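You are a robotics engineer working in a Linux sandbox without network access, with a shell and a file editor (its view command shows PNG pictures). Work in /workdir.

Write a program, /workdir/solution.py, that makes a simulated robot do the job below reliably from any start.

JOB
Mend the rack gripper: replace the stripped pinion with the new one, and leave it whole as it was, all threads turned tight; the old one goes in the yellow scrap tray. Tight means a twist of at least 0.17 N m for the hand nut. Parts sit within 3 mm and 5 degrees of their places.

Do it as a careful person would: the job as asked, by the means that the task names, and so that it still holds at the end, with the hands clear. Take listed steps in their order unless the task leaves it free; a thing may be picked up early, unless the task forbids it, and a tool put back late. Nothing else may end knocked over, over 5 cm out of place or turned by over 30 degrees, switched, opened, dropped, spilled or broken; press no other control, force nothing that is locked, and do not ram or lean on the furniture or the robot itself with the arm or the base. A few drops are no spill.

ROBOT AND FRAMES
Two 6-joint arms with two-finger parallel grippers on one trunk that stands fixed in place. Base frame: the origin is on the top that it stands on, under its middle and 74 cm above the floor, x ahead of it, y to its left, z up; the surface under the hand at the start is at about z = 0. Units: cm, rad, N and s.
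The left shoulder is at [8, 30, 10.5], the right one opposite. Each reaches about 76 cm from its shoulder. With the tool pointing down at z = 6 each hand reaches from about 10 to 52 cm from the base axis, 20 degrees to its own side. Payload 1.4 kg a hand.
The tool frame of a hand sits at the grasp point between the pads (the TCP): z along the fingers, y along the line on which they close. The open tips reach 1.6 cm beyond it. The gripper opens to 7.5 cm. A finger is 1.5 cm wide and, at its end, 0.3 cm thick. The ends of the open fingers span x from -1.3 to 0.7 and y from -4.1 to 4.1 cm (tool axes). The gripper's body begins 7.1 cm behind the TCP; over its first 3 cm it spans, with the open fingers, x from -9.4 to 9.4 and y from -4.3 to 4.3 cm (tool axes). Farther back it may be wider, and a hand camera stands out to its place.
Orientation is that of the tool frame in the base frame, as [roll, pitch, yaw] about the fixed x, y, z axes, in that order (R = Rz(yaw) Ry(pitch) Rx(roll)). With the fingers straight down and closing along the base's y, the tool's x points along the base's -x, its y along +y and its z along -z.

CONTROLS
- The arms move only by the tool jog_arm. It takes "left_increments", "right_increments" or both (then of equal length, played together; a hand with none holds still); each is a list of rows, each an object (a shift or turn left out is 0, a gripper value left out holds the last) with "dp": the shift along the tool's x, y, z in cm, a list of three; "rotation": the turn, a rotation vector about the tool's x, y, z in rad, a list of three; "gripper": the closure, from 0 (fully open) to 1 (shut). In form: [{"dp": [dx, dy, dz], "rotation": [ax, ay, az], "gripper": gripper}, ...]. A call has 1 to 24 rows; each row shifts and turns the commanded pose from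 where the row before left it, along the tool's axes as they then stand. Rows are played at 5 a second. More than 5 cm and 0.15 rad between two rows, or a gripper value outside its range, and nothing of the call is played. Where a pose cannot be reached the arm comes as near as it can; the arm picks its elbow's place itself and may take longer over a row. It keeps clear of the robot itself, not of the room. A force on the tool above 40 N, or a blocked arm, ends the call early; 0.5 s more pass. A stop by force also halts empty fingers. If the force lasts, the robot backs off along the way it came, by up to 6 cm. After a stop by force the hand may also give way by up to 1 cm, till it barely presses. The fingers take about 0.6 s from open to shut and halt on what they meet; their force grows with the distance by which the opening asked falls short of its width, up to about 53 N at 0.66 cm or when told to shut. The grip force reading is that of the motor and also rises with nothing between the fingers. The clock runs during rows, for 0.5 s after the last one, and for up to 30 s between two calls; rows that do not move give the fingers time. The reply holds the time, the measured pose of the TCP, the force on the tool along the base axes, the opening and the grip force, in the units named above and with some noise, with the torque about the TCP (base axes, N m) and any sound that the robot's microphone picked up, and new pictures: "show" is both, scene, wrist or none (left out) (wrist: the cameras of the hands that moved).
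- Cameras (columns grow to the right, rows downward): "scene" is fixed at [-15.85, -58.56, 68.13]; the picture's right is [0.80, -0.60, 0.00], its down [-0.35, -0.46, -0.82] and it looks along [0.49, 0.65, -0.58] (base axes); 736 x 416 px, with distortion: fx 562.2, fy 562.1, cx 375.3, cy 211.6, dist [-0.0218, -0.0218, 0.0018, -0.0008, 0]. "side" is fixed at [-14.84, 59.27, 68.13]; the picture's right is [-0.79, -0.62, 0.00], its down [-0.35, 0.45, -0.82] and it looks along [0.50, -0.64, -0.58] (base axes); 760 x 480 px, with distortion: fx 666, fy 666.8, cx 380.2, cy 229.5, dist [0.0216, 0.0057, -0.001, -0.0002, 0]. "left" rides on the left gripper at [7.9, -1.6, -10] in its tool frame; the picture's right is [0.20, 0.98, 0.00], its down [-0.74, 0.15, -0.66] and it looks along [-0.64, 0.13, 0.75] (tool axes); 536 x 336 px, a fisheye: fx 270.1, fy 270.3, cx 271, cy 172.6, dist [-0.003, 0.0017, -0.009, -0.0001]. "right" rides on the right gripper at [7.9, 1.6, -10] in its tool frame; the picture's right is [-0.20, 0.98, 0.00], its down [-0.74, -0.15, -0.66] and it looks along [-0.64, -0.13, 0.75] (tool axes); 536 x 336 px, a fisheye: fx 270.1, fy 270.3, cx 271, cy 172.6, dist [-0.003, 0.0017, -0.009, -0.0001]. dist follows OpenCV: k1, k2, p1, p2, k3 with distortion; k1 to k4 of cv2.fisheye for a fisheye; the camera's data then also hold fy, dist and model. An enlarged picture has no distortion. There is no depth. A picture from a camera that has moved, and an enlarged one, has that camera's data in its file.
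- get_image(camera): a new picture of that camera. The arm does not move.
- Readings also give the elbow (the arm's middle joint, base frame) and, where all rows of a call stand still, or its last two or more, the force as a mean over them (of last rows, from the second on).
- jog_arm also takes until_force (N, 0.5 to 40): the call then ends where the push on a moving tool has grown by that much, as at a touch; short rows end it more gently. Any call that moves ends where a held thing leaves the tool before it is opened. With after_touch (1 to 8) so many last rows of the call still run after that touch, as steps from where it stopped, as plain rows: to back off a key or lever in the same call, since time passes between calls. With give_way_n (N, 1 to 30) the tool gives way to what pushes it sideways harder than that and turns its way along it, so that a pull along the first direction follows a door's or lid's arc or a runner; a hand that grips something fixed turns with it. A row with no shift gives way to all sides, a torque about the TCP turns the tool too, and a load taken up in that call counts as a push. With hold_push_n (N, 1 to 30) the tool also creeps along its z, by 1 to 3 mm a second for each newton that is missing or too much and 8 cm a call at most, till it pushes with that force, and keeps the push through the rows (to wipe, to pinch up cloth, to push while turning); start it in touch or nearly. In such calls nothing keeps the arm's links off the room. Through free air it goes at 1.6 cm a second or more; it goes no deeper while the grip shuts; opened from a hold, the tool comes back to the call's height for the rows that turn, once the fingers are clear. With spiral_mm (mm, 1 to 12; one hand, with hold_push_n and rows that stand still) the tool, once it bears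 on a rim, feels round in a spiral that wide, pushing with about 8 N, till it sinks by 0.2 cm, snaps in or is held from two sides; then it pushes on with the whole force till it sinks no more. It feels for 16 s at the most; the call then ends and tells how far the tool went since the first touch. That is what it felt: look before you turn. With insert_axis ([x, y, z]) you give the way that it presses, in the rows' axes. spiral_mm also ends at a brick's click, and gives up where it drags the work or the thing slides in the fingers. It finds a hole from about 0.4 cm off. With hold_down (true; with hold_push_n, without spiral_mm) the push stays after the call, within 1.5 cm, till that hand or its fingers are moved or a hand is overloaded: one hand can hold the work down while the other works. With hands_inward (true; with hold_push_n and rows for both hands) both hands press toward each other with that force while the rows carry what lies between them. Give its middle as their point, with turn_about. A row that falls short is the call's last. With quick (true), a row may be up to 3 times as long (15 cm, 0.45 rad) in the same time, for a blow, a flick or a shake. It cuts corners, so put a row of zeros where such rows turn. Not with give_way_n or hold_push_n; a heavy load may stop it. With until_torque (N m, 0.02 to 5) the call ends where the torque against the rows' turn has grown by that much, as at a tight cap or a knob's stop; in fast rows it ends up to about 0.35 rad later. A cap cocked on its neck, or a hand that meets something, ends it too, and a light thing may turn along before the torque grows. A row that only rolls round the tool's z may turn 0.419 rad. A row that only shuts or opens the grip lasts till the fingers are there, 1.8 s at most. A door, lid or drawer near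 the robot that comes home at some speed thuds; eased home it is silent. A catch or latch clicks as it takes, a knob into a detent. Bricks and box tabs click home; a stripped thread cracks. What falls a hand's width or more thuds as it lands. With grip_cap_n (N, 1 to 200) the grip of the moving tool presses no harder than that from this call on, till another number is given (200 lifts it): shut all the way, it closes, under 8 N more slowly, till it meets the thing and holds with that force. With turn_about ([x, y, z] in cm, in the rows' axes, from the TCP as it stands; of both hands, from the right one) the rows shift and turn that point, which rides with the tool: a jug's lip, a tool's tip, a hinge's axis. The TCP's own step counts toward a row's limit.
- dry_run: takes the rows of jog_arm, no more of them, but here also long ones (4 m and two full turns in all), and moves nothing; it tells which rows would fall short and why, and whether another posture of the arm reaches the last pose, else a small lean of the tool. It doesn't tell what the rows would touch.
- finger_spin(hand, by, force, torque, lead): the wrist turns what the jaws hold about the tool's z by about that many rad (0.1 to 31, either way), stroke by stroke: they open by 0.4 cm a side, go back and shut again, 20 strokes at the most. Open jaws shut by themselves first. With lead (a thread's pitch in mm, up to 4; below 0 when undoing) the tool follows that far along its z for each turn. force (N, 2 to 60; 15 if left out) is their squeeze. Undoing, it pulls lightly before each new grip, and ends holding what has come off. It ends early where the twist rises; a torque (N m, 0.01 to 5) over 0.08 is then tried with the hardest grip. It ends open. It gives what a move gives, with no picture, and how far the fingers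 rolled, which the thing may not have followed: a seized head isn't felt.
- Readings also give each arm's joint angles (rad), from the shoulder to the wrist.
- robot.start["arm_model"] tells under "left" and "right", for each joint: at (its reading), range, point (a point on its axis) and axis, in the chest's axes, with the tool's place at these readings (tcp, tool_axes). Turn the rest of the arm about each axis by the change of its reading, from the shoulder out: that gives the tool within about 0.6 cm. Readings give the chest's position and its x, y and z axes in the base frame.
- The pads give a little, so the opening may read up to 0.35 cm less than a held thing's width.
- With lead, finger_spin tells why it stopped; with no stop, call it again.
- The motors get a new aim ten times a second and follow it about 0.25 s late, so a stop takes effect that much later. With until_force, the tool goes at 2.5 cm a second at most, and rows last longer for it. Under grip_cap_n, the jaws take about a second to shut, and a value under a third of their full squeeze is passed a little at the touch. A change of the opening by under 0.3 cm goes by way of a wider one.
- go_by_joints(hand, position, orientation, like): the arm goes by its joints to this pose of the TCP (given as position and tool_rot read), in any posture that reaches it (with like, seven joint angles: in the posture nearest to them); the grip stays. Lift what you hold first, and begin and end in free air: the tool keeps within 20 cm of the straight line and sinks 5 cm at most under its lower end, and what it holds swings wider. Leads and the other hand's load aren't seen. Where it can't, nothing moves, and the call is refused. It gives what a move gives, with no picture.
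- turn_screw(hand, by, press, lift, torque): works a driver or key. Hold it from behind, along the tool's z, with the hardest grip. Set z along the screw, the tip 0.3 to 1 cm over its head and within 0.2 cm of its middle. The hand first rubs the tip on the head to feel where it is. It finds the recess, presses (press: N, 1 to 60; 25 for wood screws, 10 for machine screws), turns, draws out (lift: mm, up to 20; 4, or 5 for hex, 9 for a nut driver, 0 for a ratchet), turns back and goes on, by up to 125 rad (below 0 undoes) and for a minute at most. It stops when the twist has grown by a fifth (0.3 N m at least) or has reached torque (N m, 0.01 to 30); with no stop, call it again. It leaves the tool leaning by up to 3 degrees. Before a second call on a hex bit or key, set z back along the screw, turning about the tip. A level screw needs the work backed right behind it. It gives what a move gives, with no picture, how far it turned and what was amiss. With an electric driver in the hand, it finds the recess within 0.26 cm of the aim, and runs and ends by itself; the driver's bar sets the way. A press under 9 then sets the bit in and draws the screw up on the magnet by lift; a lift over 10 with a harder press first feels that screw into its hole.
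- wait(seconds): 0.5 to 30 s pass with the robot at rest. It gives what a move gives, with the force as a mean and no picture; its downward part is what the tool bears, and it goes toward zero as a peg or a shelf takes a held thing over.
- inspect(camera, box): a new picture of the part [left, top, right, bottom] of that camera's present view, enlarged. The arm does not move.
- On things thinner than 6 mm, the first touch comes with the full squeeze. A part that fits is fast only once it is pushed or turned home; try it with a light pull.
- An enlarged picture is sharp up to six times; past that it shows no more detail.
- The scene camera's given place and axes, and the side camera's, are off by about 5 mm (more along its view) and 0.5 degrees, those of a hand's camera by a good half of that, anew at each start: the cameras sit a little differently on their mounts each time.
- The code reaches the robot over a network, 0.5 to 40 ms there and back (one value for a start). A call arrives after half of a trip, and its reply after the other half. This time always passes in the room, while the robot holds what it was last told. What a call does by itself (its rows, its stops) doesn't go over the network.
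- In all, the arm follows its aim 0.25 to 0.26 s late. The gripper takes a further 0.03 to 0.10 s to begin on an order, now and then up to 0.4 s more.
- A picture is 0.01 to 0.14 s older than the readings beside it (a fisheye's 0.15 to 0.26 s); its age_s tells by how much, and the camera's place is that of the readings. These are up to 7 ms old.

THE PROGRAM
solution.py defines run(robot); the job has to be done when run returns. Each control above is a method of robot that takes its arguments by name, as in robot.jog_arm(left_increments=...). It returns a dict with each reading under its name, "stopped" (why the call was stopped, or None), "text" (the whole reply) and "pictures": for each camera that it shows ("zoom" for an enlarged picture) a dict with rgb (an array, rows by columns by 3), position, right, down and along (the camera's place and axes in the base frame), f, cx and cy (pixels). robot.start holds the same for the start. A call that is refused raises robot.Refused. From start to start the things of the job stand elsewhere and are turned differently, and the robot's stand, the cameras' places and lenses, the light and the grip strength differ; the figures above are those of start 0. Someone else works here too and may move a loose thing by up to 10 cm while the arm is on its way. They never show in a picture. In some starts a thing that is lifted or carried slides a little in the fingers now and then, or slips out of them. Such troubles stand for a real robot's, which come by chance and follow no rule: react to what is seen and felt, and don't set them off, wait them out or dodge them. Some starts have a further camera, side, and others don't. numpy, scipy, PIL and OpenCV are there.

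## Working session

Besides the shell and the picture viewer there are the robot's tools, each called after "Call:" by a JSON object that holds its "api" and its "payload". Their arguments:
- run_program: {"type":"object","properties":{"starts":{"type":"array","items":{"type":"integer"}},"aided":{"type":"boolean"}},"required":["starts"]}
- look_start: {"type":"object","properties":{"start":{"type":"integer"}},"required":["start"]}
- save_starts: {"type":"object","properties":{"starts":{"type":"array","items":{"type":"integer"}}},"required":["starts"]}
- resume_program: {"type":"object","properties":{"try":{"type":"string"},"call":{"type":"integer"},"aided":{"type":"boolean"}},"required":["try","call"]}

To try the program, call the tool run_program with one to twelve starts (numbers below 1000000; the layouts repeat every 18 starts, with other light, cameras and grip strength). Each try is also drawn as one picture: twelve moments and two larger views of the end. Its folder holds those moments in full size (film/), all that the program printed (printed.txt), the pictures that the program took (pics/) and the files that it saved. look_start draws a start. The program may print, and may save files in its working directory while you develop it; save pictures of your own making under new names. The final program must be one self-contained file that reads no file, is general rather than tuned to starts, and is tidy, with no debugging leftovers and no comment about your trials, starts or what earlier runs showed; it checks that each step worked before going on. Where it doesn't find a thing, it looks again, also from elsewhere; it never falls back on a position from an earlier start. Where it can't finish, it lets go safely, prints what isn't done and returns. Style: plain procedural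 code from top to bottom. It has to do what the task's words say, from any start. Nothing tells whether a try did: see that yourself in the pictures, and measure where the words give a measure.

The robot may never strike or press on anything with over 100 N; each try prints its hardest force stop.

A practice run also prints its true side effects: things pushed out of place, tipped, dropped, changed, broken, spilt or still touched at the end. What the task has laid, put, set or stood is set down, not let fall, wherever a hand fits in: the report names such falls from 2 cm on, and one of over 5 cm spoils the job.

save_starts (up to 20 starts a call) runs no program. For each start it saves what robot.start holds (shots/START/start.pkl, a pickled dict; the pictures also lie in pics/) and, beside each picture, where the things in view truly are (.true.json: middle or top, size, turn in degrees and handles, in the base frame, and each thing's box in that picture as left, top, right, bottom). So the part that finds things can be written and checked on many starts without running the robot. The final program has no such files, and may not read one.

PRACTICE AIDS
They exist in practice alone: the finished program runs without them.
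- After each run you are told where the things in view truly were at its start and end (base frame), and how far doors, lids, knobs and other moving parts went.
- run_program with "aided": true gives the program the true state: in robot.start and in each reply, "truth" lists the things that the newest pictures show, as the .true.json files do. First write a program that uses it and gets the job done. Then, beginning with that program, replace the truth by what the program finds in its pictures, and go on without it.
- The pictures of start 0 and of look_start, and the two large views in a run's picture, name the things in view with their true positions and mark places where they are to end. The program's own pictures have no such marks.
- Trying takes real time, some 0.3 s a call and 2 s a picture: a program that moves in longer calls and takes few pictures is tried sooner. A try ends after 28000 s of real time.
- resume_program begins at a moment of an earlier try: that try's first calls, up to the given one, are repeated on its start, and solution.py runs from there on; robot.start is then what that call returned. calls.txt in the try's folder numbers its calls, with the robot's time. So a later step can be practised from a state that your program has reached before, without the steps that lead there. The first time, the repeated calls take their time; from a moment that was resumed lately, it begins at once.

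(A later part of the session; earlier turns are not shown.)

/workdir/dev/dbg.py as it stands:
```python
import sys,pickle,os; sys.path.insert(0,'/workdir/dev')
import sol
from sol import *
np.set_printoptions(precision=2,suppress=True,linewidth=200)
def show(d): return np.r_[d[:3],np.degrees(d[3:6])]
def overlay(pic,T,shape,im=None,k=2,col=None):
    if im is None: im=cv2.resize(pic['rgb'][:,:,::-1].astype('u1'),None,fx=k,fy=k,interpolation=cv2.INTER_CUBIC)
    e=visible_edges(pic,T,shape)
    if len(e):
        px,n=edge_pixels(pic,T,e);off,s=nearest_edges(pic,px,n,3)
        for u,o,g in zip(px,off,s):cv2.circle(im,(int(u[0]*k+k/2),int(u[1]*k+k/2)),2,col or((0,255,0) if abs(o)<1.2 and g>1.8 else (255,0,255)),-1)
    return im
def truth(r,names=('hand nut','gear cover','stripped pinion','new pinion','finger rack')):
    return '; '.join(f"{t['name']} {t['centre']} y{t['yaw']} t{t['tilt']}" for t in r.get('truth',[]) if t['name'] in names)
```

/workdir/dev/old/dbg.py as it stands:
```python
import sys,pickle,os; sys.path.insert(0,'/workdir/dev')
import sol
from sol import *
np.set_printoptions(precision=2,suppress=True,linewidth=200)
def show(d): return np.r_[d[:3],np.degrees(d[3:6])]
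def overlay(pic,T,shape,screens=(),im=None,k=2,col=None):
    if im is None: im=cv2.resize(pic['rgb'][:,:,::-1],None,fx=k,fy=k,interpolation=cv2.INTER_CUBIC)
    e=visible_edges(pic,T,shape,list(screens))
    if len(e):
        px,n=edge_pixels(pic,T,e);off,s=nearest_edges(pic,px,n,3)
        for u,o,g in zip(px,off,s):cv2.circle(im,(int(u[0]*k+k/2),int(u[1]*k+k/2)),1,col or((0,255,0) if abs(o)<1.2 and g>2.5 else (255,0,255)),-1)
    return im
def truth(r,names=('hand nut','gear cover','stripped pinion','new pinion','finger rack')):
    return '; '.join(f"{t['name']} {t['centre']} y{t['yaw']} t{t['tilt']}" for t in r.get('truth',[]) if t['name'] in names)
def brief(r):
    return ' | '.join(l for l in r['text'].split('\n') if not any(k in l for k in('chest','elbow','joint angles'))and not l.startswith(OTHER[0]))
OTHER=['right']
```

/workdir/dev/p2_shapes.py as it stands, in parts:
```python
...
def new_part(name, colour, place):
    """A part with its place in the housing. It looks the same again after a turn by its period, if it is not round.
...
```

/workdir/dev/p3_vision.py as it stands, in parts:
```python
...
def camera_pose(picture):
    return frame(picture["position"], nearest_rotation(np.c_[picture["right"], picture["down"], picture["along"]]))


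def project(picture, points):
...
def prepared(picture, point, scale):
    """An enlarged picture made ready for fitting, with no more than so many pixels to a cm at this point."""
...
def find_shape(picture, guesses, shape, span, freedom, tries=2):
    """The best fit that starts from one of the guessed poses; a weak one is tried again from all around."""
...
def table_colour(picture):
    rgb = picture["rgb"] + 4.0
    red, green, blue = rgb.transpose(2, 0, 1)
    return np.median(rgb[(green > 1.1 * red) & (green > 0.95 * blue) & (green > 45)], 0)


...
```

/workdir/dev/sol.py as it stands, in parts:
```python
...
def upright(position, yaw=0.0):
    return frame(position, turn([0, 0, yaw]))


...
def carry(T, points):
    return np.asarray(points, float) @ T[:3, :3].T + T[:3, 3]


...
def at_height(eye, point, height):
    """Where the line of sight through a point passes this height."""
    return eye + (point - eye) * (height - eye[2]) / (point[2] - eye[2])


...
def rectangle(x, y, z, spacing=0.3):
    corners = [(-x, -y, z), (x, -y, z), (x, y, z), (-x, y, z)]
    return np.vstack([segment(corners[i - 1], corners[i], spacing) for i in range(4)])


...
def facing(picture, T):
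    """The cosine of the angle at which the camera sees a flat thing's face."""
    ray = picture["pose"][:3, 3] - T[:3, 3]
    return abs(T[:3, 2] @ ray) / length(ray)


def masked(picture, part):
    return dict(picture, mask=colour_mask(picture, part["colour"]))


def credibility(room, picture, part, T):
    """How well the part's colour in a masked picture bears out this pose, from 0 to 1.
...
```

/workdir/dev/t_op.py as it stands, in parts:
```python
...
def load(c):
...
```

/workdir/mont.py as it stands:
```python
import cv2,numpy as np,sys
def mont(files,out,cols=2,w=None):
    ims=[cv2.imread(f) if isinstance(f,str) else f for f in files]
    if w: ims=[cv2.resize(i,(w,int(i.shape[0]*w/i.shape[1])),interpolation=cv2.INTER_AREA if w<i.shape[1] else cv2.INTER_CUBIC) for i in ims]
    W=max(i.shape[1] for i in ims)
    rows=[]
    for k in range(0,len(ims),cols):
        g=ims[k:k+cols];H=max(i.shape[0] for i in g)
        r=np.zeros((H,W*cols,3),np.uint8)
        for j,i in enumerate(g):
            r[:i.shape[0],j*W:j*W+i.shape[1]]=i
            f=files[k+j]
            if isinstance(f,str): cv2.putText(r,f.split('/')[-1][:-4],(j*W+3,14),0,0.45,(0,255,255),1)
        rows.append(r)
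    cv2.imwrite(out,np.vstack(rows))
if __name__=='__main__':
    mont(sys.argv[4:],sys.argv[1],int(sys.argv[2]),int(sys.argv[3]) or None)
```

Call:
{"api": "run_program", "payload": {"starts": [100,101,102,103,104,105,106,107,108,109,110,111]}}

```text
start 100: the program ran to its end; ended at 736 s after 377 calls; force stops 0; side effects: none; picture: runs/026_start100/film.png
truly, at the start (base frame, cm): finger rack middle [29.7, 6.8, 7.0], turned -90.0 degrees; finger rack middle [28.3, 3.2, 7.0], turned 90.0 degrees; new pinion middle [30.2, 21.1, 1.2], turned 64.0 degrees; gear cover middle [29.0, 5.0, 5.6], turned -90.0 degrees; hand nut middle [25.7, 5.0, 6.6], turned -90.0 degrees; hand nut middle [32.3, 5.0, 6.6], turned -90.0 degrees; stripped pinion middle [29.0, 5.0, 5.3], turned -90.0 degrees; yellow scrap tray top [21.6, -21.4, 0.4], turned -82.0 degrees; scrap tray middle [21.6, -21.4, 1.5], turned -82.0 degrees; leaflet middle [50.8, 6.1, 13.3], turned -97.0 degrees; gripper housing middle [29.0, 5.0, 3.6], turned -90.0 degrees; parts bin middle [62.0, -47.0, 6.3], turned -94.0 degrees; steel parts dish middle [63.0, 55.0, 2.1], turned -90.0 degrees
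truly, at the end (base frame, cm): finger rack middle [29.7, 7.0, 7.0], turned -90.0 degrees; finger rack middle [28.3, 3.2, 7.0], turned 90.0 degrees; new pinion middle [29.1, 5.1, 5.3], turned 66.0 degrees; gear cover middle [29.0, 5.1, 5.6], turned -90.0 degrees; hand nut middle [25.7, 5.0, 6.6], turned -100.0 degrees; hand nut middle [32.3, 5.0, 6.6], turned -131.0 degrees; stripped pinion middle [21.6, -20.5, 1.6], turned -94.0 degrees; yellow scrap tray top [21.6, -21.4, 0.4], turned -82.0 degrees; scrap tray middle [21.6, -21.4, 1.5], turned -82.0 degrees; gripper housing middle [29.0, 5.0, 3.6], turned -90.0 degrees; leaflet middle [50.8, 6.1, 13.3], turned -97.0 degrees; parts bin middle [62.0, -47.0, 6.3], turned -94.0 degrees
Done.

start 101: the program ran to its end; ended at 672 s after 322 calls; force stops 0; side effects: none; picture: runs/026_start101/film.png
truly, at the start (base frame, cm): finger rack middle [29.7, 11.8, 7.0], turned -90.0 degrees; finger rack middle [28.3, 8.2, 7.0], turned 90.0 degrees; new pinion middle [28.7, -4.9, 1.2], turned -47.0 degrees; gear cover middle [29.0, 10.0, 5.6], turned -90.0 degrees; hand nut middle [25.7, 10.0, 6.6], turned -90.0 degrees; hand nut middle [32.3, 10.0, 6.6], turned -90.0 degrees; stripped pinion middle [29.0, 10.0, 5.3], turned -90.0 degrees; yellow scrap tray top [32.1, -17.1, 0.4], turned -56.0 degrees; leaflet middle [51.1, 23.1, 13.3], turned -97.0 degrees; scrap tray middle [32.1, -17.1, 1.5], turned -56.0 degrees; gripper housing middle [29.0, 10.0, 3.6], turned -90.0 degrees; parts bin middle [62.0, -42.0, 6.3], turned -94.0 degrees; steel parts dish middle [63.0, 60.0, 2.1], turned -90.0 degrees
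truly, at the end (base frame, cm): finger rack middle [29.7, 11.9, 7.0], turned -90.0 degrees; finger rack middle [28.3, 8.2, 7.0], turned 90.0 degrees; new pinion middle [29.0, 10.1, 5.3], turned 42.0 degrees; gear cover middle [29.0, 10.1, 5.6], turned -90.0 degrees; hand nut middle [25.7, 10.0, 6.6], turned -99.0 degrees; hand nut middle [32.3, 10.0, 6.6], turned -86.0 degrees; stripped pinion middle [31.5, -16.6, 1.6], turned -142.0 degrees; yellow scrap tray top [32.2, -17.1, 0.4], turned -56.0 degrees; scrap tray middle [32.2, -17.1, 1.5], turned -56.0 degrees; gripper housing middle [29.0, 10.0, 3.6], turned -90.0 degrees; leaflet middle [51.1, 23.1, 13.3], turned -97.0 degrees; parts bin middle [62.0, -42.0, 6.3], turned -94.0 degrees
Done.

start 102: the program ran to its end; ended at 684 s after 330 calls; force stops 0; side effects: none; picture: runs/026_start102/film.png
truly, at the start (base frame, cm): finger rack middle [29.7, 6.8, 7.0], turned -90.0 degrees; finger rack middle [28.3, 3.2, 7.0], turned 90.0 degrees; new pinion middle [39.1, 16.2, 1.2], turned 125.0 degrees; gear cover middle [29.0, 5.0, 5.6], turned -90.0 degrees; hand nut middle [25.7, 5.0, 6.6], turned -90.0 degrees; hand nut middle [32.3, 5.0, 6.6], turned -90.0 degrees; stripped pinion middle [29.0, 5.0, 5.3], turned -90.0 degrees; yellow scrap tray top [26.2, -14.4, 0.4], turned -65.0 degrees; scrap tray middle [26.2, -14.4, 1.5], turned -65.0 degrees; leaflet middle [57.4, 13.3, 13.3], turned -79.0 degrees; gripper housing middle [29.0, 5.0, 3.6], turned -90.0 degrees; parts bin middle [62.0, -47.0, 6.3], turned -94.0 degrees; steel parts dish middle [63.0, 55.0, 2.1], turned -90.0 degrees
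truly, at the end (base frame, cm): finger rack middle [29.7, 7.0, 7.0], turned -90.0 degrees; finger rack middle [28.3, 3.2, 7.0], turned 90.0 degrees; new pinion middle [29.0, 5.1, 5.3], turned 170.0 degrees; gear cover middle [29.1, 5.1, 5.6], turned -90.0 degrees; hand nut middle [25.7, 5.0, 6.6], turned 56.0 degrees; hand nut middle [32.3, 5.0, 6.6], turned -156.0 degrees; stripped pinion middle [26.2, -14.1, 1.6], turned -92.0 degrees; yellow scrap tray top [26.2, -14.4, 0.4], turned -65.0 degrees; scrap tray middle [26.2, -14.4, 1.5], turned -65.0 degrees; gripper housing middle [29.0, 5.0, 3.6], turned -90.0 degrees; leaflet middle [57.4, 13.3, 13.3], turned -79.0 degrees; parts bin middle [62.0, -47.0, 6.3], turned -94.0 degrees
Done.

start 103: the program ran to its end; ended at 747 s after 367 calls; force stops 0; side effects: none; picture: runs/026_start103/film.png
truly, at the start (base frame, cm): finger rack middle [29.7, 6.8, 7.0], turned -90.0 degrees; finger rack middle [28.3, 3.2, 7.0], turned 90.0 degrees; new pinion middle [29.1, 23.7, 1.2], turned -11.0 degrees; gear cover middle [29.0, 5.0, 5.6], turned -90.0 degrees; hand nut middle [25.7, 5.0, 6.6], turned -90.0 degrees; hand nut middle [32.3, 5.0, 6.6], turned -90.0 degrees; stripped pinion middle [29.0, 5.0, 5.3], turned -90.0 degrees; yellow scrap tray top [18.9, -17.3, 0.4], turned -75.0 degrees; scrap tray middle [18.9, -17.3, 1.5], turned -75.0 degrees; gripper housing middle [29.0, 5.0, 3.6], turned -90.0 degrees; parts bin middle [62.0, -47.0, 6.3], turned -94.0 degrees; leaflet middle [62.6, -2.1, 13.3], turned -88.0 degrees; steel parts dish middle [63.0, 55.0, 2.1], turned -90.0 degrees
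truly, at the end (base frame, cm): finger rack middle [29.7, 6.9, 7.0], turned -90.0 degrees; finger rack middle [28.3, 3.2, 7.0], turned 90.0 degrees; new pinion middle [29.1, 5.0, 5.3], turned 39.0 degrees; gear cover middle [29.1, 5.1, 5.6], turned -90.0 degrees; hand nut middle [25.7, 5.0, 6.6], turned 61.0 degrees; hand nut middle [32.3, 5.0, 6.6], turned -64.0 degrees; stripped pinion middle [18.3, -16.0, 1.6], turned -91.0 degrees; yellow scrap tray top [18.9, -17.3, 0.4], turned -75.0 degrees; scrap tray middle [18.9, -17.3, 1.5], turned -75.0 degrees; gripper housing middle [29.0, 5.0, 3.6], turned -90.0 degrees; parts bin middle [62.0, -47.0, 6.3], turned -94.0 degrees
Done.

start 104: the program ran to its end; ended at 752 s after 381 calls; force stops 0; side effects: none; picture: runs/026_start104/film.png
truly, at the start (base frame, cm): finger rack middle [29.7, 11.8, 7.0], turned -90.0 degrees; finger rack middle [28.3, 8.2, 7.0], turned 90.0 degrees; new pinion middle [13.8, 10.0, 1.2], turned 110.0 degrees; gear cover middle [29.0, 10.0, 5.6], turned -90.0 degrees; hand nut middle [25.7, 10.0, 6.6], turned -90.0 degrees; hand nut middle [32.3, 10.0, 6.6], turned -90.0 degrees; stripped pinion middle [29.0, 10.0, 5.3], turned -90.0 degrees; yellow scrap tray top [24.0, -15.8, 0.4], turned -126.0 degrees; leaflet middle [48.2, 15.8, 13.3], turned -84.0 degrees; gripper housing middle [29.0, 10.0, 3.6], turned -90.0 degrees; scrap tray middle [24.0, -15.8, 1.5], turned -126.0 degrees; parts bin middle [62.0, -42.0, 6.3], turned -94.0 degrees
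truly, at the end (base frame, cm): finger rack middle [29.7, 12.0, 7.0], turned -90.0 degrees; finger rack middle [28.3, 8.3, 7.0], turned 90.0 degrees; new pinion middle [29.0, 10.1, 5.3], turned 170.0 degrees; gear cover middle [29.0, 10.1, 5.6], turned -90.0 degrees; hand nut middle [25.7, 10.0, 6.6], turned -54.0 degrees; hand nut middle [32.3, 10.0, 6.6], turned 114.0 degrees; stripped pinion middle [24.2, -15.8, 1.6], turned -140.0 degrees; yellow scrap tray top [24.0, -15.8, 0.4], turned -126.0 degrees; scrap tray middle [24.0, -15.8, 1.5], turned -126.0 degrees; gripper housing middle [29.0, 10.0, 3.6], turned -90.0 degrees; leaflet middle [48.2, 15.8, 13.3], turned -84.0 degrees; parts bin middle [62.0, -42.0, 6.3], turned -94.0 degrees
Done.

start 105: the program ran to its end; ended at 892 s after 533 calls; force stops 0; side effects: none; picture: runs/026_start105/film.png
truly, at the start (base frame, cm): finger rack middle [24.7, 6.8, 7.0], turned -90.0 degrees; finger rack middle [23.3, 3.2, 7.0], turned 90.0 degrees; new pinion middle [10.5, 3.8, 1.2], turned -121.0 degrees; gear cover middle [24.0, 5.0, 5.6], turned -90.0 degrees; hand nut middle [20.7, 5.0, 6.6], turned -90.0 degrees; hand nut middle [27.3, 5.0, 6.6], turned -90.0 degrees; stripped pinion middle [24.0, 5.0, 5.3], turned -90.0 degrees; yellow scrap tray top [15.7, -12.6, 0.4], turned -64.0 degrees; leaflet middle [50.2, 14.3, 13.3], turned -99.0 degrees; parts bin middle [57.0, -47.0, 6.3], turned -94.0 degrees; gripper housing middle [24.0, 5.0, 3.6], turned -90.0 degrees; scrap tray middle [15.7, -12.6, 1.5], turned -64.0 degrees; steel parts dish middle [58.0, 55.0, 2.1], turned -90.0 degrees
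truly, at the end (base frame, cm): finger rack middle [24.7, 6.9, 7.0], turned -90.0 degrees; finger rack middle [23.3, 3.2, 7.0], turned 90.0 degrees; new pinion middle [24.0, 5.0, 5.3], turned -60.0 degrees; gear cover middle [24.1, 5.1, 5.6], turned -90.0 degrees; hand nut middle [20.7, 5.0, 6.6], turned -91.0 degrees; hand nut middle [27.3, 5.0, 6.6], turned -124.0 degrees; stripped pinion middle [16.2, -12.6, 1.6], turned -91.0 degrees; yellow scrap tray top [15.7, -12.6, 0.4], turned -64.0 degrees; scrap tray middle [15.7, -12.6, 1.5], turned -64.0 degrees; gripper housing middle [24.0, 5.0, 3.6], turned -90.0 degrees; leaflet middle [50.2, 14.3, 13.3], turned -99.0 degrees; parts bin middle [57.0, -47.0, 6.3], turned -94.0 degrees; steel parts dish middle [58.0, 55.0, 2.1], turned -90.0 degrees
Trouble: the cover slipped out of the fingers
Trouble: the cover slipped out of the fingers
Trouble: the cover cannot be picked up
Trouble: the cover cannot be picked up
Trouble: the cover cannot be picked up
Done.

start 106: the program ran to its end; ended at 759 s after 385 calls; force stops 0; side effects: none; picture: runs/026_start106/film.png
truly, at the start (base frame, cm): finger rack middle [29.7, -3.2, 7.0], turned -90.0 degrees; finger rack middle [28.3, -6.8, 7.0], turned 90.0 degrees; new pinion middle [36.8, 10.1, 1.2], turned -26.0 degrees; gear cover middle [29.0, -5.0, 5.6], turned -90.0 degrees; hand nut middle [25.7, -5.0, 6.6], turned -90.0 degrees; hand nut middle [32.3, -5.0, 6.6], turned -90.0 degrees; stripped pinion middle [29.0, -5.0, 5.3], turned -90.0 degrees; yellow scrap tray top [38.4, -30.8, 0.4], turned -77.0 degrees; scrap tray middle [38.4, -30.8, 1.5], turned -77.0 degrees; gripper housing middle [29.0, -5.0, 3.6], turned -90.0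 degrees; steel parts dish middle [63.0, 45.0, 2.1], turned -90.0 degrees; leaflet middle [56.7, 1.5, 13.3], turned -74.0 degrees; parts bin middle [62.0, -57.0, 6.3], turned -94.0 degrees
truly, at the end (base frame, cm): finger rack middle [29.7, -3.2, 7.0], turned -90.0 degrees; finger rack middle [28.3, -7.0, 7.0], turned 90.0 degrees; new pinion middle [29.1, -5.0, 5.3], turned -87.0 degrees; gear cover middle [29.1, -5.1, 5.6], turned -90.0 degrees; hand nut middle [25.7, -5.0, 6.6], turned 109.0 degrees; hand nut middle [32.3, -5.0, 6.6], turned -110.0 degrees; stripped pinion middle [38.7, -30.9, 1.6], turned -91.0 degrees; yellow scrap tray top [38.4, -30.8, 0.4], turned -77.0 degrees; scrap tray middle [38.4, -30.8, 1.5], turned -77.0 degrees; gripper housing middle [29.0, -5.0, 3.6], turned -90.0 degrees; leaflet middle [56.7, 1.5, 13.3], turned -74.0 degrees; steel parts dish middle [63.0, 45.0, 2.1], turned -90.0 degrees
Done.

start 107: the program ran to its end; ended at 779 s after 386 calls; force stops 0; side effects: none; picture: runs/026_start107/film.png
truly, at the start (base frame, cm): finger rack middle [24.7, 11.8, 7.0], turned -90.0 degrees; finger rack middle [23.3, 8.2, 7.0], turned 90.0 degrees; new pinion middle [8.9, 0.6, 1.2], turned -100.0 degrees; gear cover middle [24.0, 10.0, 5.6], turned -90.0 degrees; hand nut middle [20.7, 10.0, 6.6], turned -90.0 degrees; hand nut middle [27.3, 10.0, 6.6], turned -90.0 degrees; stripped pinion middle [24.0, 10.0, 5.3], turned -90.0 degrees; yellow scrap tray top [20.9, -12.0, 0.4], turned -125.0 degrees; parts bin middle [57.0, -42.0, 6.3], turned -94.0 degrees; gripper housing middle [24.0, 10.0, 3.6], turned -90.0 degrees; scrap tray middle [20.9, -12.0, 1.5], turned -125.0 degrees; leaflet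 middle [51.2, 1.6, 13.3], turned -75.0 degrees; steel parts dish middle [58.0, 60.0, 2.1], turned -90.0 degrees
truly, at the end (base frame, cm): finger rack middle [24.7, 11.9, 7.0], turned -90.0 degrees; finger rack middle [23.3, 8.2, 7.0], turned 90.0 degrees; new pinion middle [24.0, 10.1, 5.3], turned 14.0 degrees; gear cover middle [24.1, 10.1, 5.6], turned -90.0 degrees; hand nut middle [20.7, 10.1, 6.6], turned 84.0 degrees; hand nut middle [27.3, 10.0, 6.6], turned 53.0 degrees; stripped pinion middle [20.9, -12.1, 1.6], turned -118.0 degrees; yellow scrap tray top [20.9, -12.0, 0.4], turned -125.0 degrees; gripper housing middle [24.0, 10.0, 3.6], turned -90.0 degrees; scrap tray middle [20.9, -12.0, 1.5], turned -125.0 degrees; parts bin middle [57.0, -42.0, 6.3], turned -94.0 degrees; leaflet middle [51.2, 1.6, 13.3], turned -75.0 degrees
Done.

start 108: the program ran to its end; ended at 706 s after 352 calls; force stops 0; side effects: none; picture: runs/026_start108/film.png
truly, at the start (base frame, cm): finger rack middle [29.7, 6.8, 7.0], turned -90.0 degrees; finger rack middle [28.3, 3.2, 7.0], turned 90.0 degrees; new pinion middle [31.1, 22.9, 1.2], turned -179.0 degrees; gear cover middle [29.0, 5.0, 5.6], turned -90.0 degrees; hand nut middle [25.7, 5.0, 6.6], turned -90.0 degrees; hand nut middle [32.3, 5.0, 6.6], turned -90.0 degrees; stripped pinion middle [29.0, 5.0, 5.3], turned -90.0 degrees; yellow scrap tray top [40.2, -21.9, 0.4], turned -51.0 degrees; scrap tray middle [40.2, -21.9, 1.5], turned -51.0 degrees; leaflet middle [49.6, 12.3, 13.3], turned -92.0 degrees; gripper housing middle [29.0, 5.0, 3.6], turned -90.0 degrees; parts bin middle [62.0, -47.0, 6.3], turned -94.0 degrees; steel parts dish middle [63.0, 55.0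, 2.1], turned -90.0 degrees
truly, at the end (base frame, cm): finger rack middle [29.7, 6.8, 7.0], turned -90.0 degrees; finger rack middle [28.3, 3.1, 7.0], turned 90.0 degrees; new pinion middle [29.0, 5.0, 5.3], turned -141.0 degrees; gear cover middle [29.1, 5.0, 5.6], turned -90.0 degrees; hand nut middle [25.7, 5.0, 6.6], turned -98.0 degrees; hand nut middle [32.3, 5.0, 6.6], turned -64.0 degrees; stripped pinion middle [40.1, -21.7, 1.6], turned -92.0 degrees; yellow scrap tray top [40.2, -21.9, 0.4], turned -51.0 degrees; scrap tray middle [40.2, -21.9, 1.5], turned -51.0 degrees; gripper housing middle [29.0, 5.0, 3.6], turned -90.0 degrees; leaflet middle [49.6, 12.3, 13.3], turned -92.0 degrees; parts bin middle [62.0, -47.0, 6.3], turned -94.0 degrees
Done.

start 109: the program ran to its end; ended at 661 s after 327 calls; force stops 0; side effects: none; picture: runs/026_start109/film.png
truly, at the start (base frame, cm): finger rack middle [24.7, -3.2, 7.0], turned -90.0 degrees; finger rack middle [23.3, -6.8, 7.0], turned 90.0 degrees; new pinion middle [35.0, -2.5, 1.2], turned -37.0 degrees; gear cover middle [24.0, -5.0, 5.6], turned -90.0 degrees; hand nut middle [20.7, -5.0, 6.6], turned -90.0 degrees; hand nut middle [27.3, -5.0, 6.6], turned -90.0 degrees; stripped pinion middle [24.0, -5.0, 5.3], turned -90.0 degrees; yellow scrap tray top [30.2, -26.9, 0.4], turned -94.0 degrees; scrap tray middle [30.2, -26.9, 1.5], turned -94.0 degrees; steel parts dish middle [58.0, 45.0, 2.1], turned -90.0 degrees; leaflet middle [53.7, -4.2, 13.3], turned -88.0 degrees; gripper housing middle [24.0, -5.0, 3.6], turned -90.0 degrees; parts bin middle [57.0, -57.0, 6.3], turned -94.0 degrees
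truly, at the end (base frame, cm): finger rack middle [24.7, -3.2, 7.0], turned -90.0 degrees; finger rack middle [23.4, -6.8, 7.0], turned 90.0 degrees; new pinion middle [24.1, -5.0, 5.3], turned -64.0 degrees; gear cover middle [24.1, -5.1, 5.6], turned -90.0 degrees; hand nut middle [20.7, -5.0, 6.6], turned -167.0 degrees; hand nut middle [27.3, -5.0, 6.6], turned 106.0 degrees; stripped pinion middle [30.6, -26.9, 1.6], turned -89.0 degrees; yellow scrap tray top [30.2, -26.9, 0.4], turned -94.0 degrees; scrap tray middle [30.2, -26.9, 1.5], turned -94.0 degrees; gripper housing middle [24.0, -5.0, 3.6], turned -90.0 degrees; steel parts dish middle [58.0, 45.0, 2.1], turned -90.0 degrees; leaflet middle [53.7, -4.2, 13.3], turned -88.0 degrees; parts bin middle [57.0, -57.0, 6.3], turned -94.0 degrees
Done.

start 110: the program ran to its end; ended at 695 s after 336 calls; force stops 0; side effects: none; picture: runs/026_start110/film.png
truly, at the start (base frame, cm): finger rack middle [29.7, 6.8, 7.0], turned -90.0 degrees; finger rack middle [28.3, 3.2, 7.0], turned 90.0 degrees; new pinion middle [18.5, 20.0, 1.2], turned -143.0 degrees; gear cover middle [29.0, 5.0, 5.6], turned -90.0 degrees; hand nut middle [25.7, 5.0, 6.6], turned -90.0 degrees; hand nut middle [32.3, 5.0, 6.6], turned -90.0 degrees; stripped pinion middle [29.0, 5.0, 5.3], turned -90.0 degrees; yellow scrap tray top [16.7, -17.2, 0.4], turned -67.0 degrees; gripper housing middle [29.0, 5.0, 3.6], turned -90.0 degrees; scrap tray middle [16.7, -17.2, 1.5], turned -67.0 degrees; parts bin middle [62.0, -47.0, 6.3], turned -94.0 degrees; leaflet middle [51.1, -1.7, 13.3], turned -93.0 degrees; steel parts dish middle [63.0, 55.0, 2.1], turned -90.0 degrees
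truly, at the end (base frame, cm): finger rack middle [29.7, 6.9, 7.0], turned -90.0 degrees; finger rack middle [28.3, 3.2, 7.0], turned 90.0 degrees; new pinion middle [29.0, 5.0, 5.3], turned -137.0 degrees; gear cover middle [29.1, 5.1, 5.6], turned -90.0 degrees; hand nut middle [25.7, 5.0, 6.6], turned 61.0 degrees; hand nut middle [32.3, 5.0, 6.6], turned -115.0 degrees; stripped pinion middle [17.4, -17.5, 1.6], turned -91.0 degrees; yellow scrap tray top [16.7, -17.2, 0.4], turned -67.0 degrees; scrap tray middle [16.7, -17.2, 1.5], turned -67.0 degrees; gripper housing middle [29.0, 5.0, 3.6], turned -90.0 degrees; leaflet middle [51.1, -1.7, 13.3], turned -93.0 degrees; parts bin middle [62.0, -47.0, 6.3], turned -94.0 degrees
Done.

start 111: the program ran to its end; ended at 1102 s after 543 calls; force stops 0; side effects: none; picture: runs/026_start111/film.png
truly, at the start (base frame, cm): finger rack middle [24.7, 1.8, 7.0], turned -90.0 degrees; finger rack middle [23.3, -1.8, 7.0], turned 90.0 degrees; new pinion middle [0.7, 19.0, 1.2], turned 170.0 degrees; gear cover middle [24.0, 0.0, 5.6], turned -90.0 degrees; hand nut middle [20.7, 0.0, 6.6], turned -90.0 degrees; hand nut middle [27.3, 0.0, 6.6], turned -90.0 degrees; stripped pinion middle [24.0, 0.0, 5.3], turned -90.0 degrees; yellow scrap tray top [18.4, -20.3, 0.4], turned -79.0 degrees; scrap tray middle [18.4, -20.3, 1.5], turned -79.0 degrees; leaflet middle [46.1, -11.8, 13.3], turned -90.0 degrees; steel parts dish middle [58.0, 50.0, 2.1], turned -90.0 degrees; gripper housing middle [24.0, 0.0, 3.6], turned -90.0 degrees; parts bin middle [57.0, -52.0, 6.3], turned -94.0 degrees
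truly, at the end (base frame, cm): finger rack middle [24.7, 1.7, 7.0], turned -90.0 degrees; finger rack middle [23.3, -1.8, 7.0], turned 90.0 degrees; new pinion middle [24.0, 0.0, 5.3], turned -119.0 degrees; gear cover middle [24.0, 0.1, 5.6], turned -90.0 degrees; hand nut middle [20.8, 0.0, 6.6], turned 55.0 degrees; hand nut middle [27.4, 0.0, 6.6], turned 101.0 degrees; stripped pinion middle [18.3, -20.9, 1.6], turned -114.0 degrees; yellow scrap tray top [18.4, -20.3, 0.4], turned -79.0 degrees; scrap tray middle [18.4, -20.3, 1.5], turned -79.0 degrees; leaflet middle [46.1, -11.8, 13.3], turned -90.0 degrees; gripper housing middle [24.1, 0.0, 3.6], turned -90.0 degrees; steel parts dish middle [58.0, 50.0, 2.1], turned -90.0 degrees; parts bin middle [57.0, -52.0, 6.3], turned -94.0 degrees
Trouble: the left arm did not get there: out of reach
Trouble: the hand does not settle over the new pinion
Trouble: the left arm did not get there: out of reach
Trouble: the hand does not settle over the new pinion
Trouble: the hand does not settle over the new pinion
Trouble: the left arm did not get there: out of reach
Done.
```

```bash
cd /workdir; cmp solution.py dev/sol.py && echo same; ls runs/026_start105 runs/026_start105/film; head -5 runs/026_start105/calls.txt | cut -c1-300; grep -n "left the tool" runs/026_start105/calls.txt | cut -c1-200
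```

```text
same
runs/026_start105:
calls.txt
film
film.png
pics
printed.txt
solution.py

runs/026_start105/film:
00_0s.png
01_59s.png
02_198s.png
03_313s.png
04_353s.png
05_388s.png
06_416s.png
07_465s.png
08_548s.png
09_647s.png
10_797s.png
11_892s.png
1 0.2 s get_image
2 0.3 s get_image
3 0.9 s inspect
4 4.6 s inspect
5 9.2 s inspect
```

View /workdir/runs/026_start105/film.png

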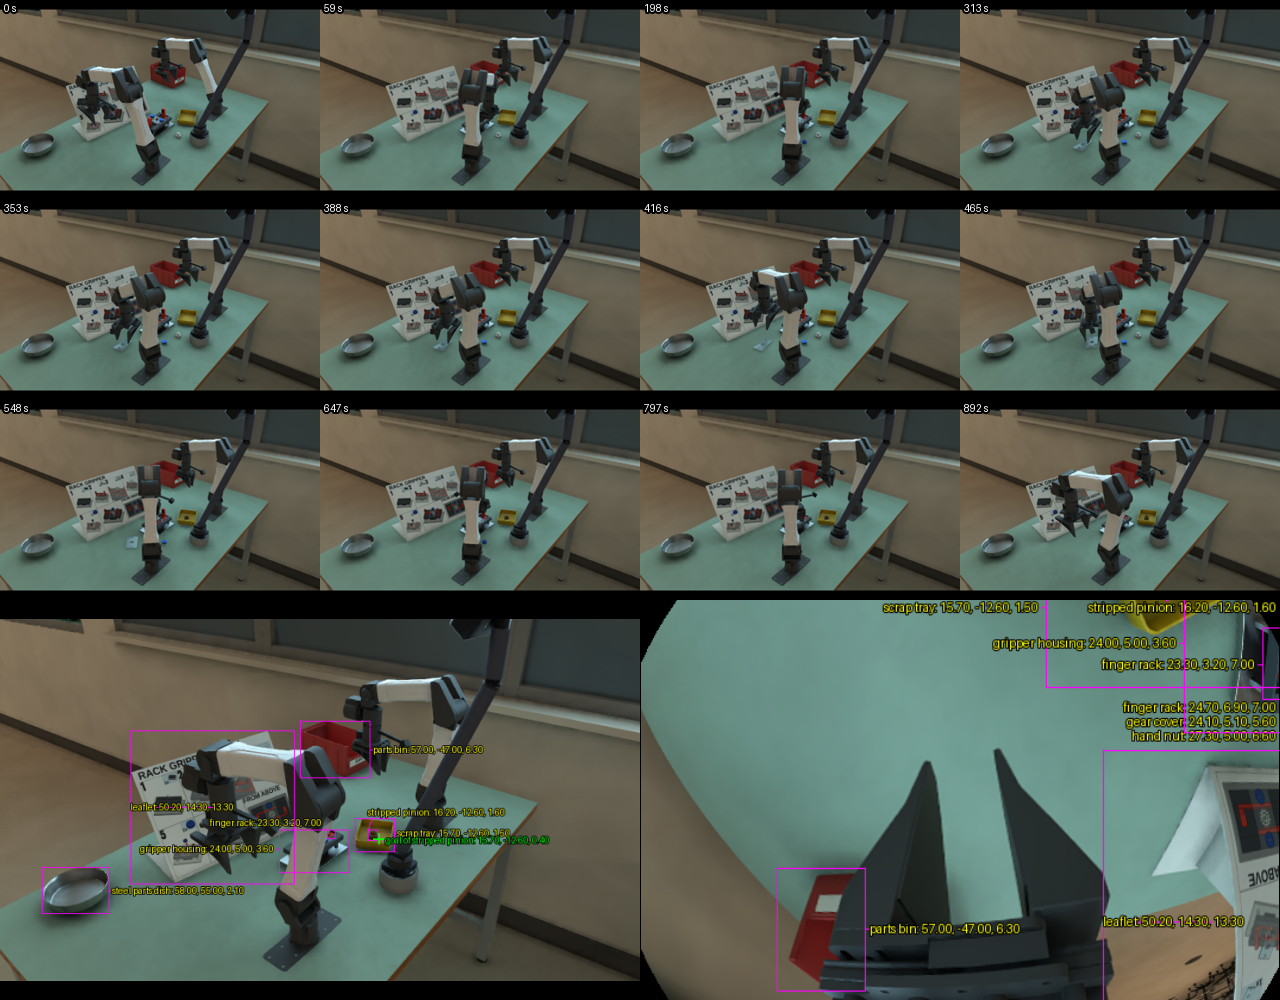

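```bash
cd /workdir; awk '$2>255 && $2<480' runs/026_start105/calls.txt | awk '{printf "%s:%s:%s ", $1,int($2),substr($4,1,1)}' | fold -w 200; echo; ls runs/026_start105/pics | grep png | awk -F_ '$1>100 && $1<175' | tr '\n' ' '
```

```text
113:256:j 114:256:i 115:259:j 116:259:i 117:262:j 118:263:j 119:265:j 120:269:j 121:269:j 122:271:j 123:271:g 124:271:g 125:271:i 126:272:i 127:273:i 128:274:i 129:275:i 130:276:i 131:276:g 132:276:g 
133:278:j 134:283:j 135:283:i 136:288:j 137:288:i 138:291:j 139:291:j 140:293:j 141:296:j 142:297:j 143:299:j 144:299:g 145:299:g 146:300:i 147:300:g 148:300:g 149:302:j 150:307:j 151:307:i 152:309:g 
153:309:g 154:309:i 155:312:j 156:312:i 157:313:g 158:313:g 159:313:i 160:316:j 161:316:i 162:317:g 163:317:g 164:317:i 165:320:j 166:320:i 167:321:g 168:321:g 169:321:i 170:324:j 171:324:i 172:324:g 
173:325:g 174:325:i 175:328:j 176:328:i 177:329:g 178:329:g 179:329:i 180:332:j 181:332:i 182:332:g 183:333:g 184:333:i 185:336:j 186:336:i 187:339:j 188:339:g 189:339:g 190:340:i 191:340:g 192:340:g 
193:344:j 194:344:i 195:345:g 196:345:g 197:346:i 198:349:j 199:349:i 200:349:g 201:349:g 202:350:i 203:352:j 204:353:i 205:353:g 206:353:g 207:354:i 208:356:j 209:356:i 210:357:g 211:357:g 212:358:i 
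213:361:j 214:361:i 215:361:g 216:361:g 217:362:i 218:365:j 219:365:i 220:366:g 221:366:g 222:366:i 223:369:j 224:369:i 225:370:g 226:370:g 227:371:i 228:373:j 229:373:i 230:377:j 231:377:g 232:377:g 
233:378:i 234:378:g 235:378:g 236:382:j 237:382:i 238:383:g 239:383:g 240:384:i 241:387:j 242:387:i 243:387:g 244:388:g 245:388:i 246:391:j 247:391:i 248:392:g 249:392:g 250:392:i 251:395:j 252:395:i 
253:396:g 254:396:g 255:396:i 256:399:j 257:399:i 258:400:g 259:400:g 260:400:i 261:403:j 262:403:i 263:404:g 264:404:g 265:404:i 266:407:j 267:407:i 268:408:g 269:408:g 270:409:i 271:412:j 272:412:i 
273:415:j 274:415:g 275:415:g 276:416:i 277:416:g 278:416:g 279:420:j 280:420:i 281:422:g 282:422:g 283:422:i 284:425:j 285:425:i 286:426:g 287:426:g 288:427:i 289:429:j 290:429:i 291:430:g 292:430:g 
293:431:i 294:434:j 295:434:i 296:435:g 297:435:g 298:435:i 299:438:j 300:438:i 301:439:g 302:439:g 303:440:i 304:443:j 305:443:i 306:446:j 307:446:i 308:448:j 309:449:j 310:450:j 311:453:j 312:453:i 
313:455:j 314:456:j 315:457:j 316:458:j 317:459:j 318:461:j 319:462:j 320:463:j 321:464:j 322:464:i 323:465:g 324:465:g 325:469:j 326:475:j 327:475:j 328:476:i 329:478:j 
121_zoom.png 133_zoom.png 134_scene.png 135_side.png 138_zoom.png 140_zoom.png 143_zoom.png 150_scene.png 151_side.png 152_zoom.png 153_zoom.png 154_zoom.png 155_zoom.png 156_zoom.png 157_zoom.png 158_scene.png 159_side.png 162_zoom.png 164_zoom.png 172_scene.png 173_side.png 174_zoom.png 
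```

```bash
cd /workdir; python3 -c "
from mont import mont
import glob
fs=sorted(glob.glob('runs/026_start105/pics/*_zoom.png'));fs=[f for f in fs if 160<int(f.split('/')[-1][:3])<225]
print(len(fs));mont(fs[:15],'v/a.png',5,330)"
```

```text
20
```

View /workdir/v/a.png

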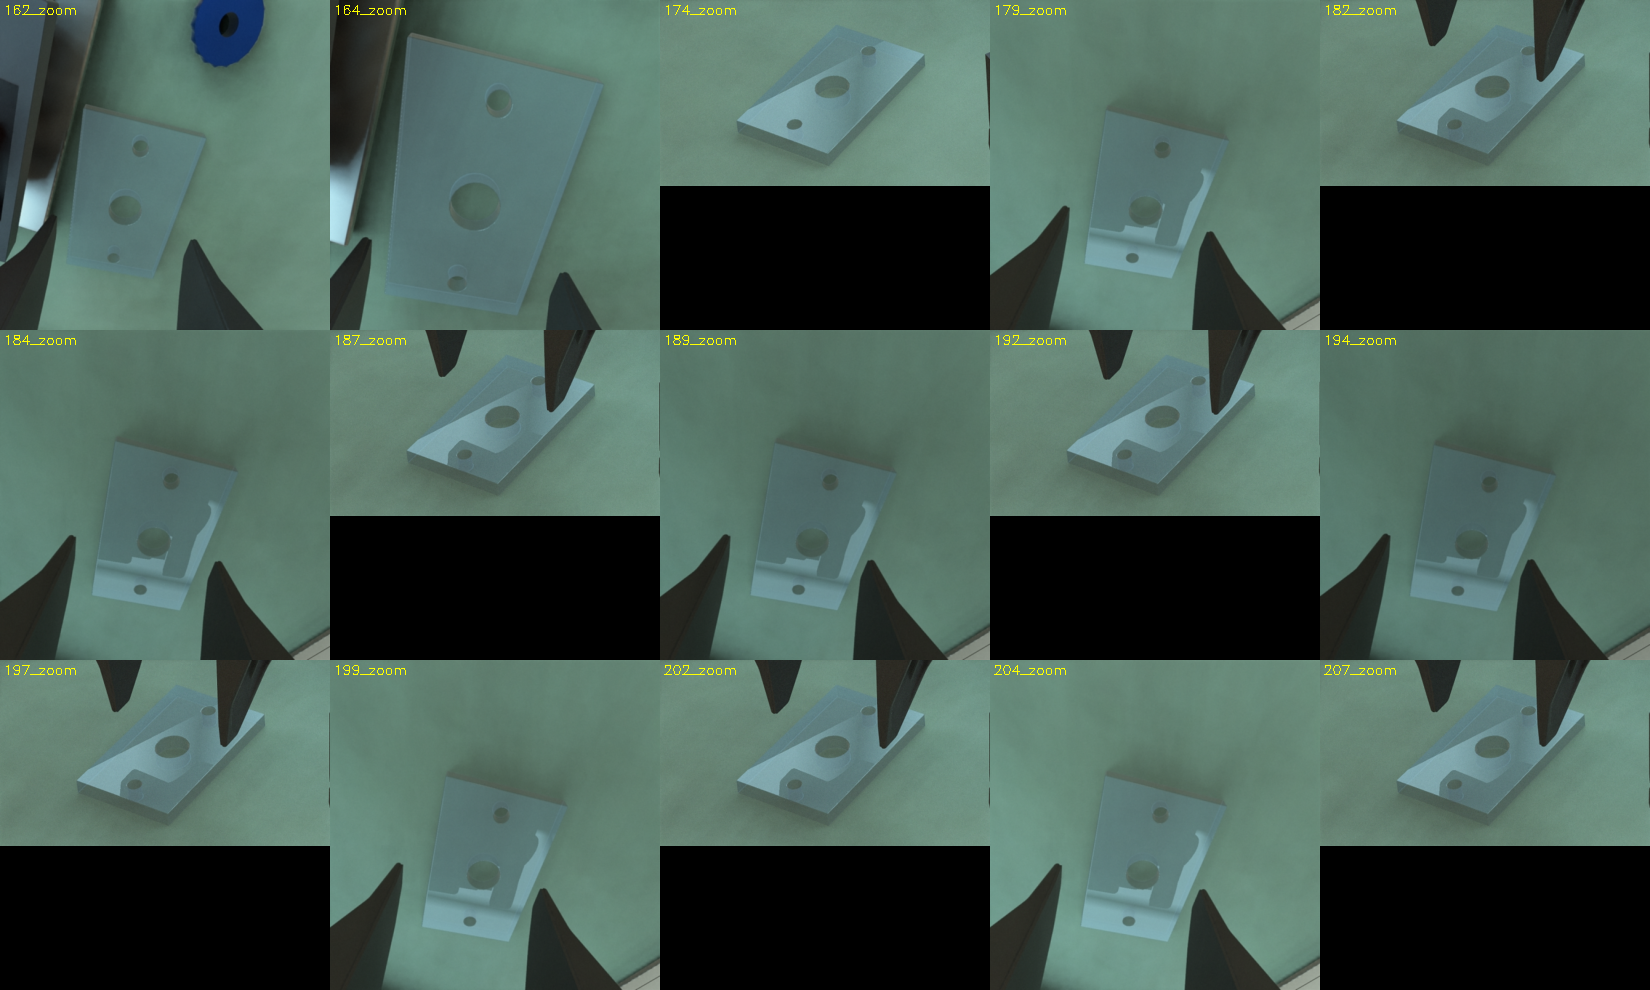

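```bash
cd /workdir; ls runs/026_start105/pics | head -12; cat runs/026_start105/pics/179_zoom.json; cat > dev/t_refl.py <<'E'
from dbg import *
import json,glob
from PIL import Image
def pic(f):
    j=json.load(open(f[:-3]+'json'));j['rgb']=np.array(Image.open(f).convert('RGB'));j['pose']=camera_pose(j);return j
d='/workdir/runs/026_start105/pics/'
E
```

```text
000_left.json
000_left.png
000_right.json
000_right.png
000_scene.json
000_scene.png
000_side.json
000_side.png
001_scene.json
001_scene.png
002_side.json
002_side.png
{"position": [24.67, 34.92, 15.42], "right": [0.8884, 0.4565, -0.048], "down": [0.3911, -0.698, 0.5997], "along": [0.2403, -0.5516, -0.7988], "f": 489.9, "cx": 242.2, "cy": 436.0, "age_s": 0.188}
```

```bash
cd /workdir/dev; cat >> t_refl.py <<'E'
from mont import mont
green=table_colour(pic(d+'000_left.png'));print('green',green)
part=new_part('cover','tinted',(0,0,0));room={'housing':upright([24,5,0])};ims=[]
for n in (164,179,184,189,194):
    p=pic(d+'%d_zoom.png'%n);P=p['pose'];ray=P[:3,:3]@[(240-p['cx'])/p['f'],(320-p['cy'])/p['f'],1];c=at_height(P[:3,3],P[:3,3]+ray,.4)
    p=masked(prepared(dict(p,green=green,screens=[]),c,75),part)
    g=[upright([*c[:2],z],y) for y in np.arange(36)*np.pi/36 for z in(-1.5,0,1.5)]
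    T,q=find_shape(p,g,part['shape'],2.5,[1,1,1,.05,.05,.2],8)
    face=np.r_[rectangle(4,2.4,.4,.6),rectangle(2.3,1.4,.4,.6)];u,v=project(p,carry(T,face[:,:3])).astype(int).T
    logs=np.log((cv2.GaussianBlur(p['rgb'],(0,0),.8)+4)/green)[v,u];red,light,blue=logs[:,0]-logs[:,1],logs[:,1],logs[:,2]-logs[:,1]
    print(n,'q%.2f cred %.2f facing %.2f mask %.2f'%(q,credibility(room,p,part,T),facing(p,T),p['mask'][v,u].mean()),*[np.percentile(x,[5,50,95]) for x in(red,light,blue)])
    ims+=[overlay(p,T,part['shape'],k=1),np.dstack([p['mask']*255]*3).astype('u1')]
mont(ims[:6],'/workdir/v/a.png',6,270)
E
PYTHONPATH=/workdir python3 t_refl.py
```

```text
Traceback (most recent call last):
  File "/workdir/dev/t_refl.py", line 1, in <module>
    from dbg import *
  File "/workdir/dev/dbg.py", line 2, in <module>
    import sol
  File "/workdir/dev/sol.py", line 9, in <module>
    import cv2
ModuleNotFoundError: No module named 'cv2'
```

View /workdir/v/a.png

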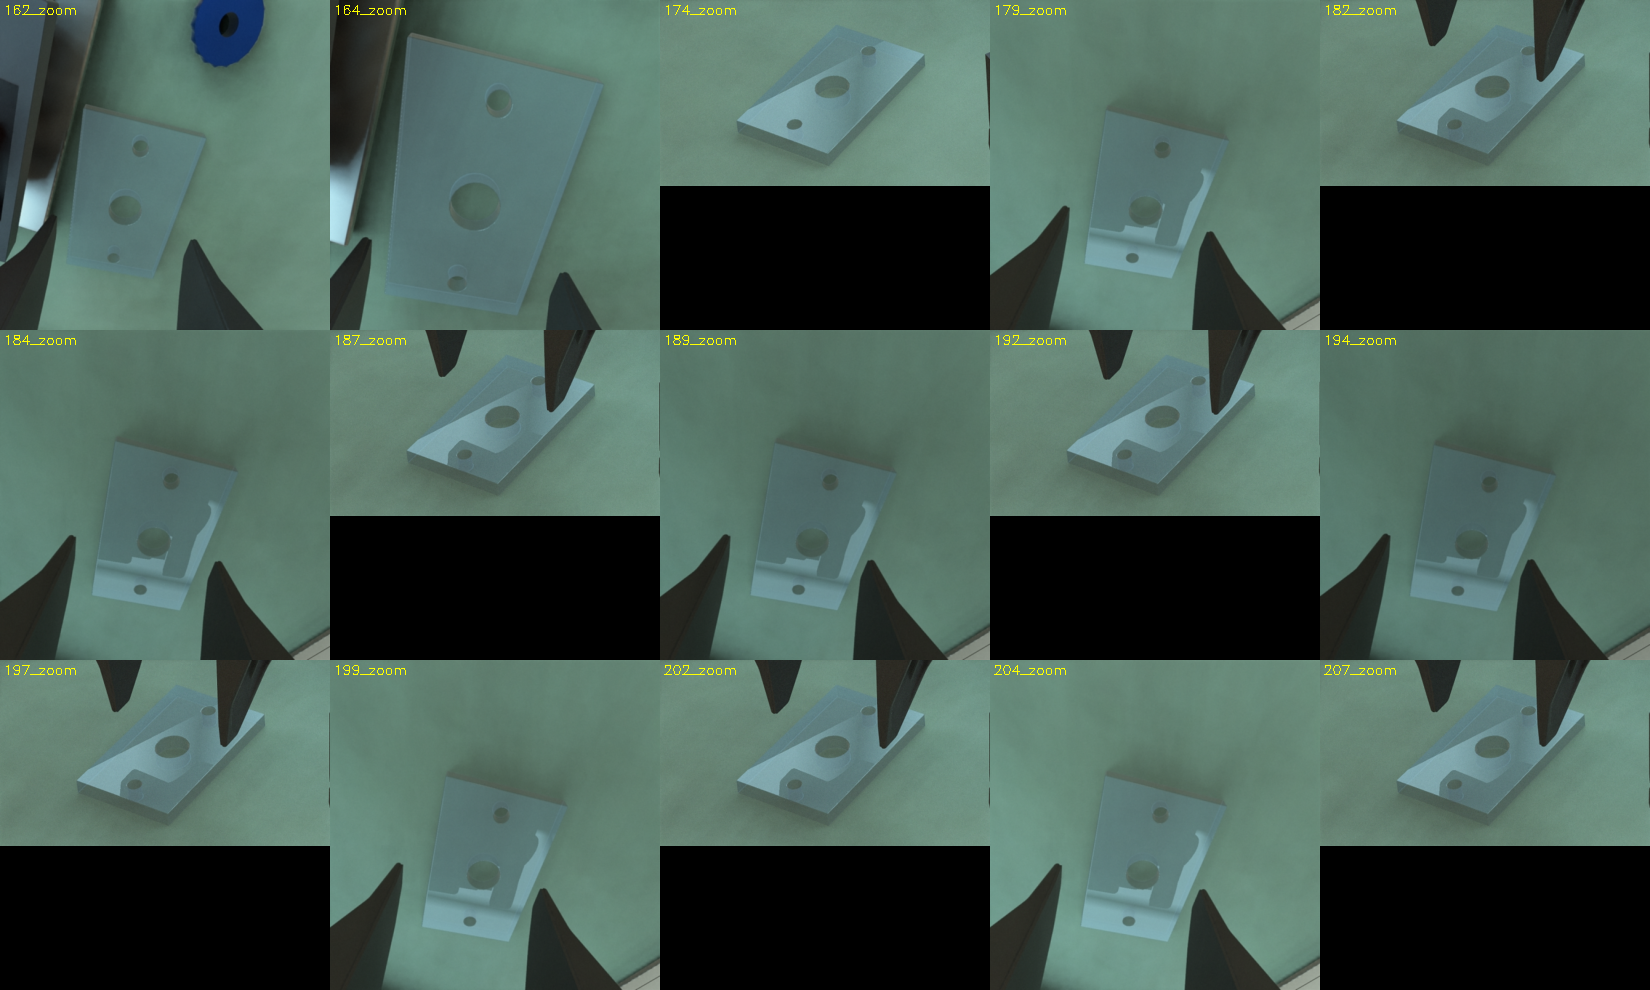

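```bash
cd /workdir/dev; sed -i 's#^from mont import mont#sys.path.append("/workdir");from mont import mont#' t_refl.py; python3 t_refl.py
```

```text
green [ 90. 118. 104.]
164 q0.80 cred 1.00 facing 0.91 mask 1.00 [-0.04 -0.02  0.01] [-0.09  0.01  0.11] [0.11 0.12 0.14]
179 q0.64 cred 1.00 facing 0.87 mask 1.00 [-0.04 -0.02 -0.  ] [-0.01  0.05  0.35] [0.1  0.11 0.16]
184 q0.63 cred 1.00 facing 0.87 mask 1.00 [-0.04 -0.02  0.  ] [-0.08 -0.02  0.28] [0.1  0.11 0.16]
189 q0.65 cred 1.00 facing 0.87 mask 1.00 [-0.04 -0.02 -0.  ] [-0.09 -0.04  0.26] [0.1  0.11 0.16]
194 q0.65 cred 1.00 facing 0.86 mask 1.00 [-0.04 -0.02 -0.01] [-0.15 -0.09  0.22] [0.1  0.11 0.16]
```

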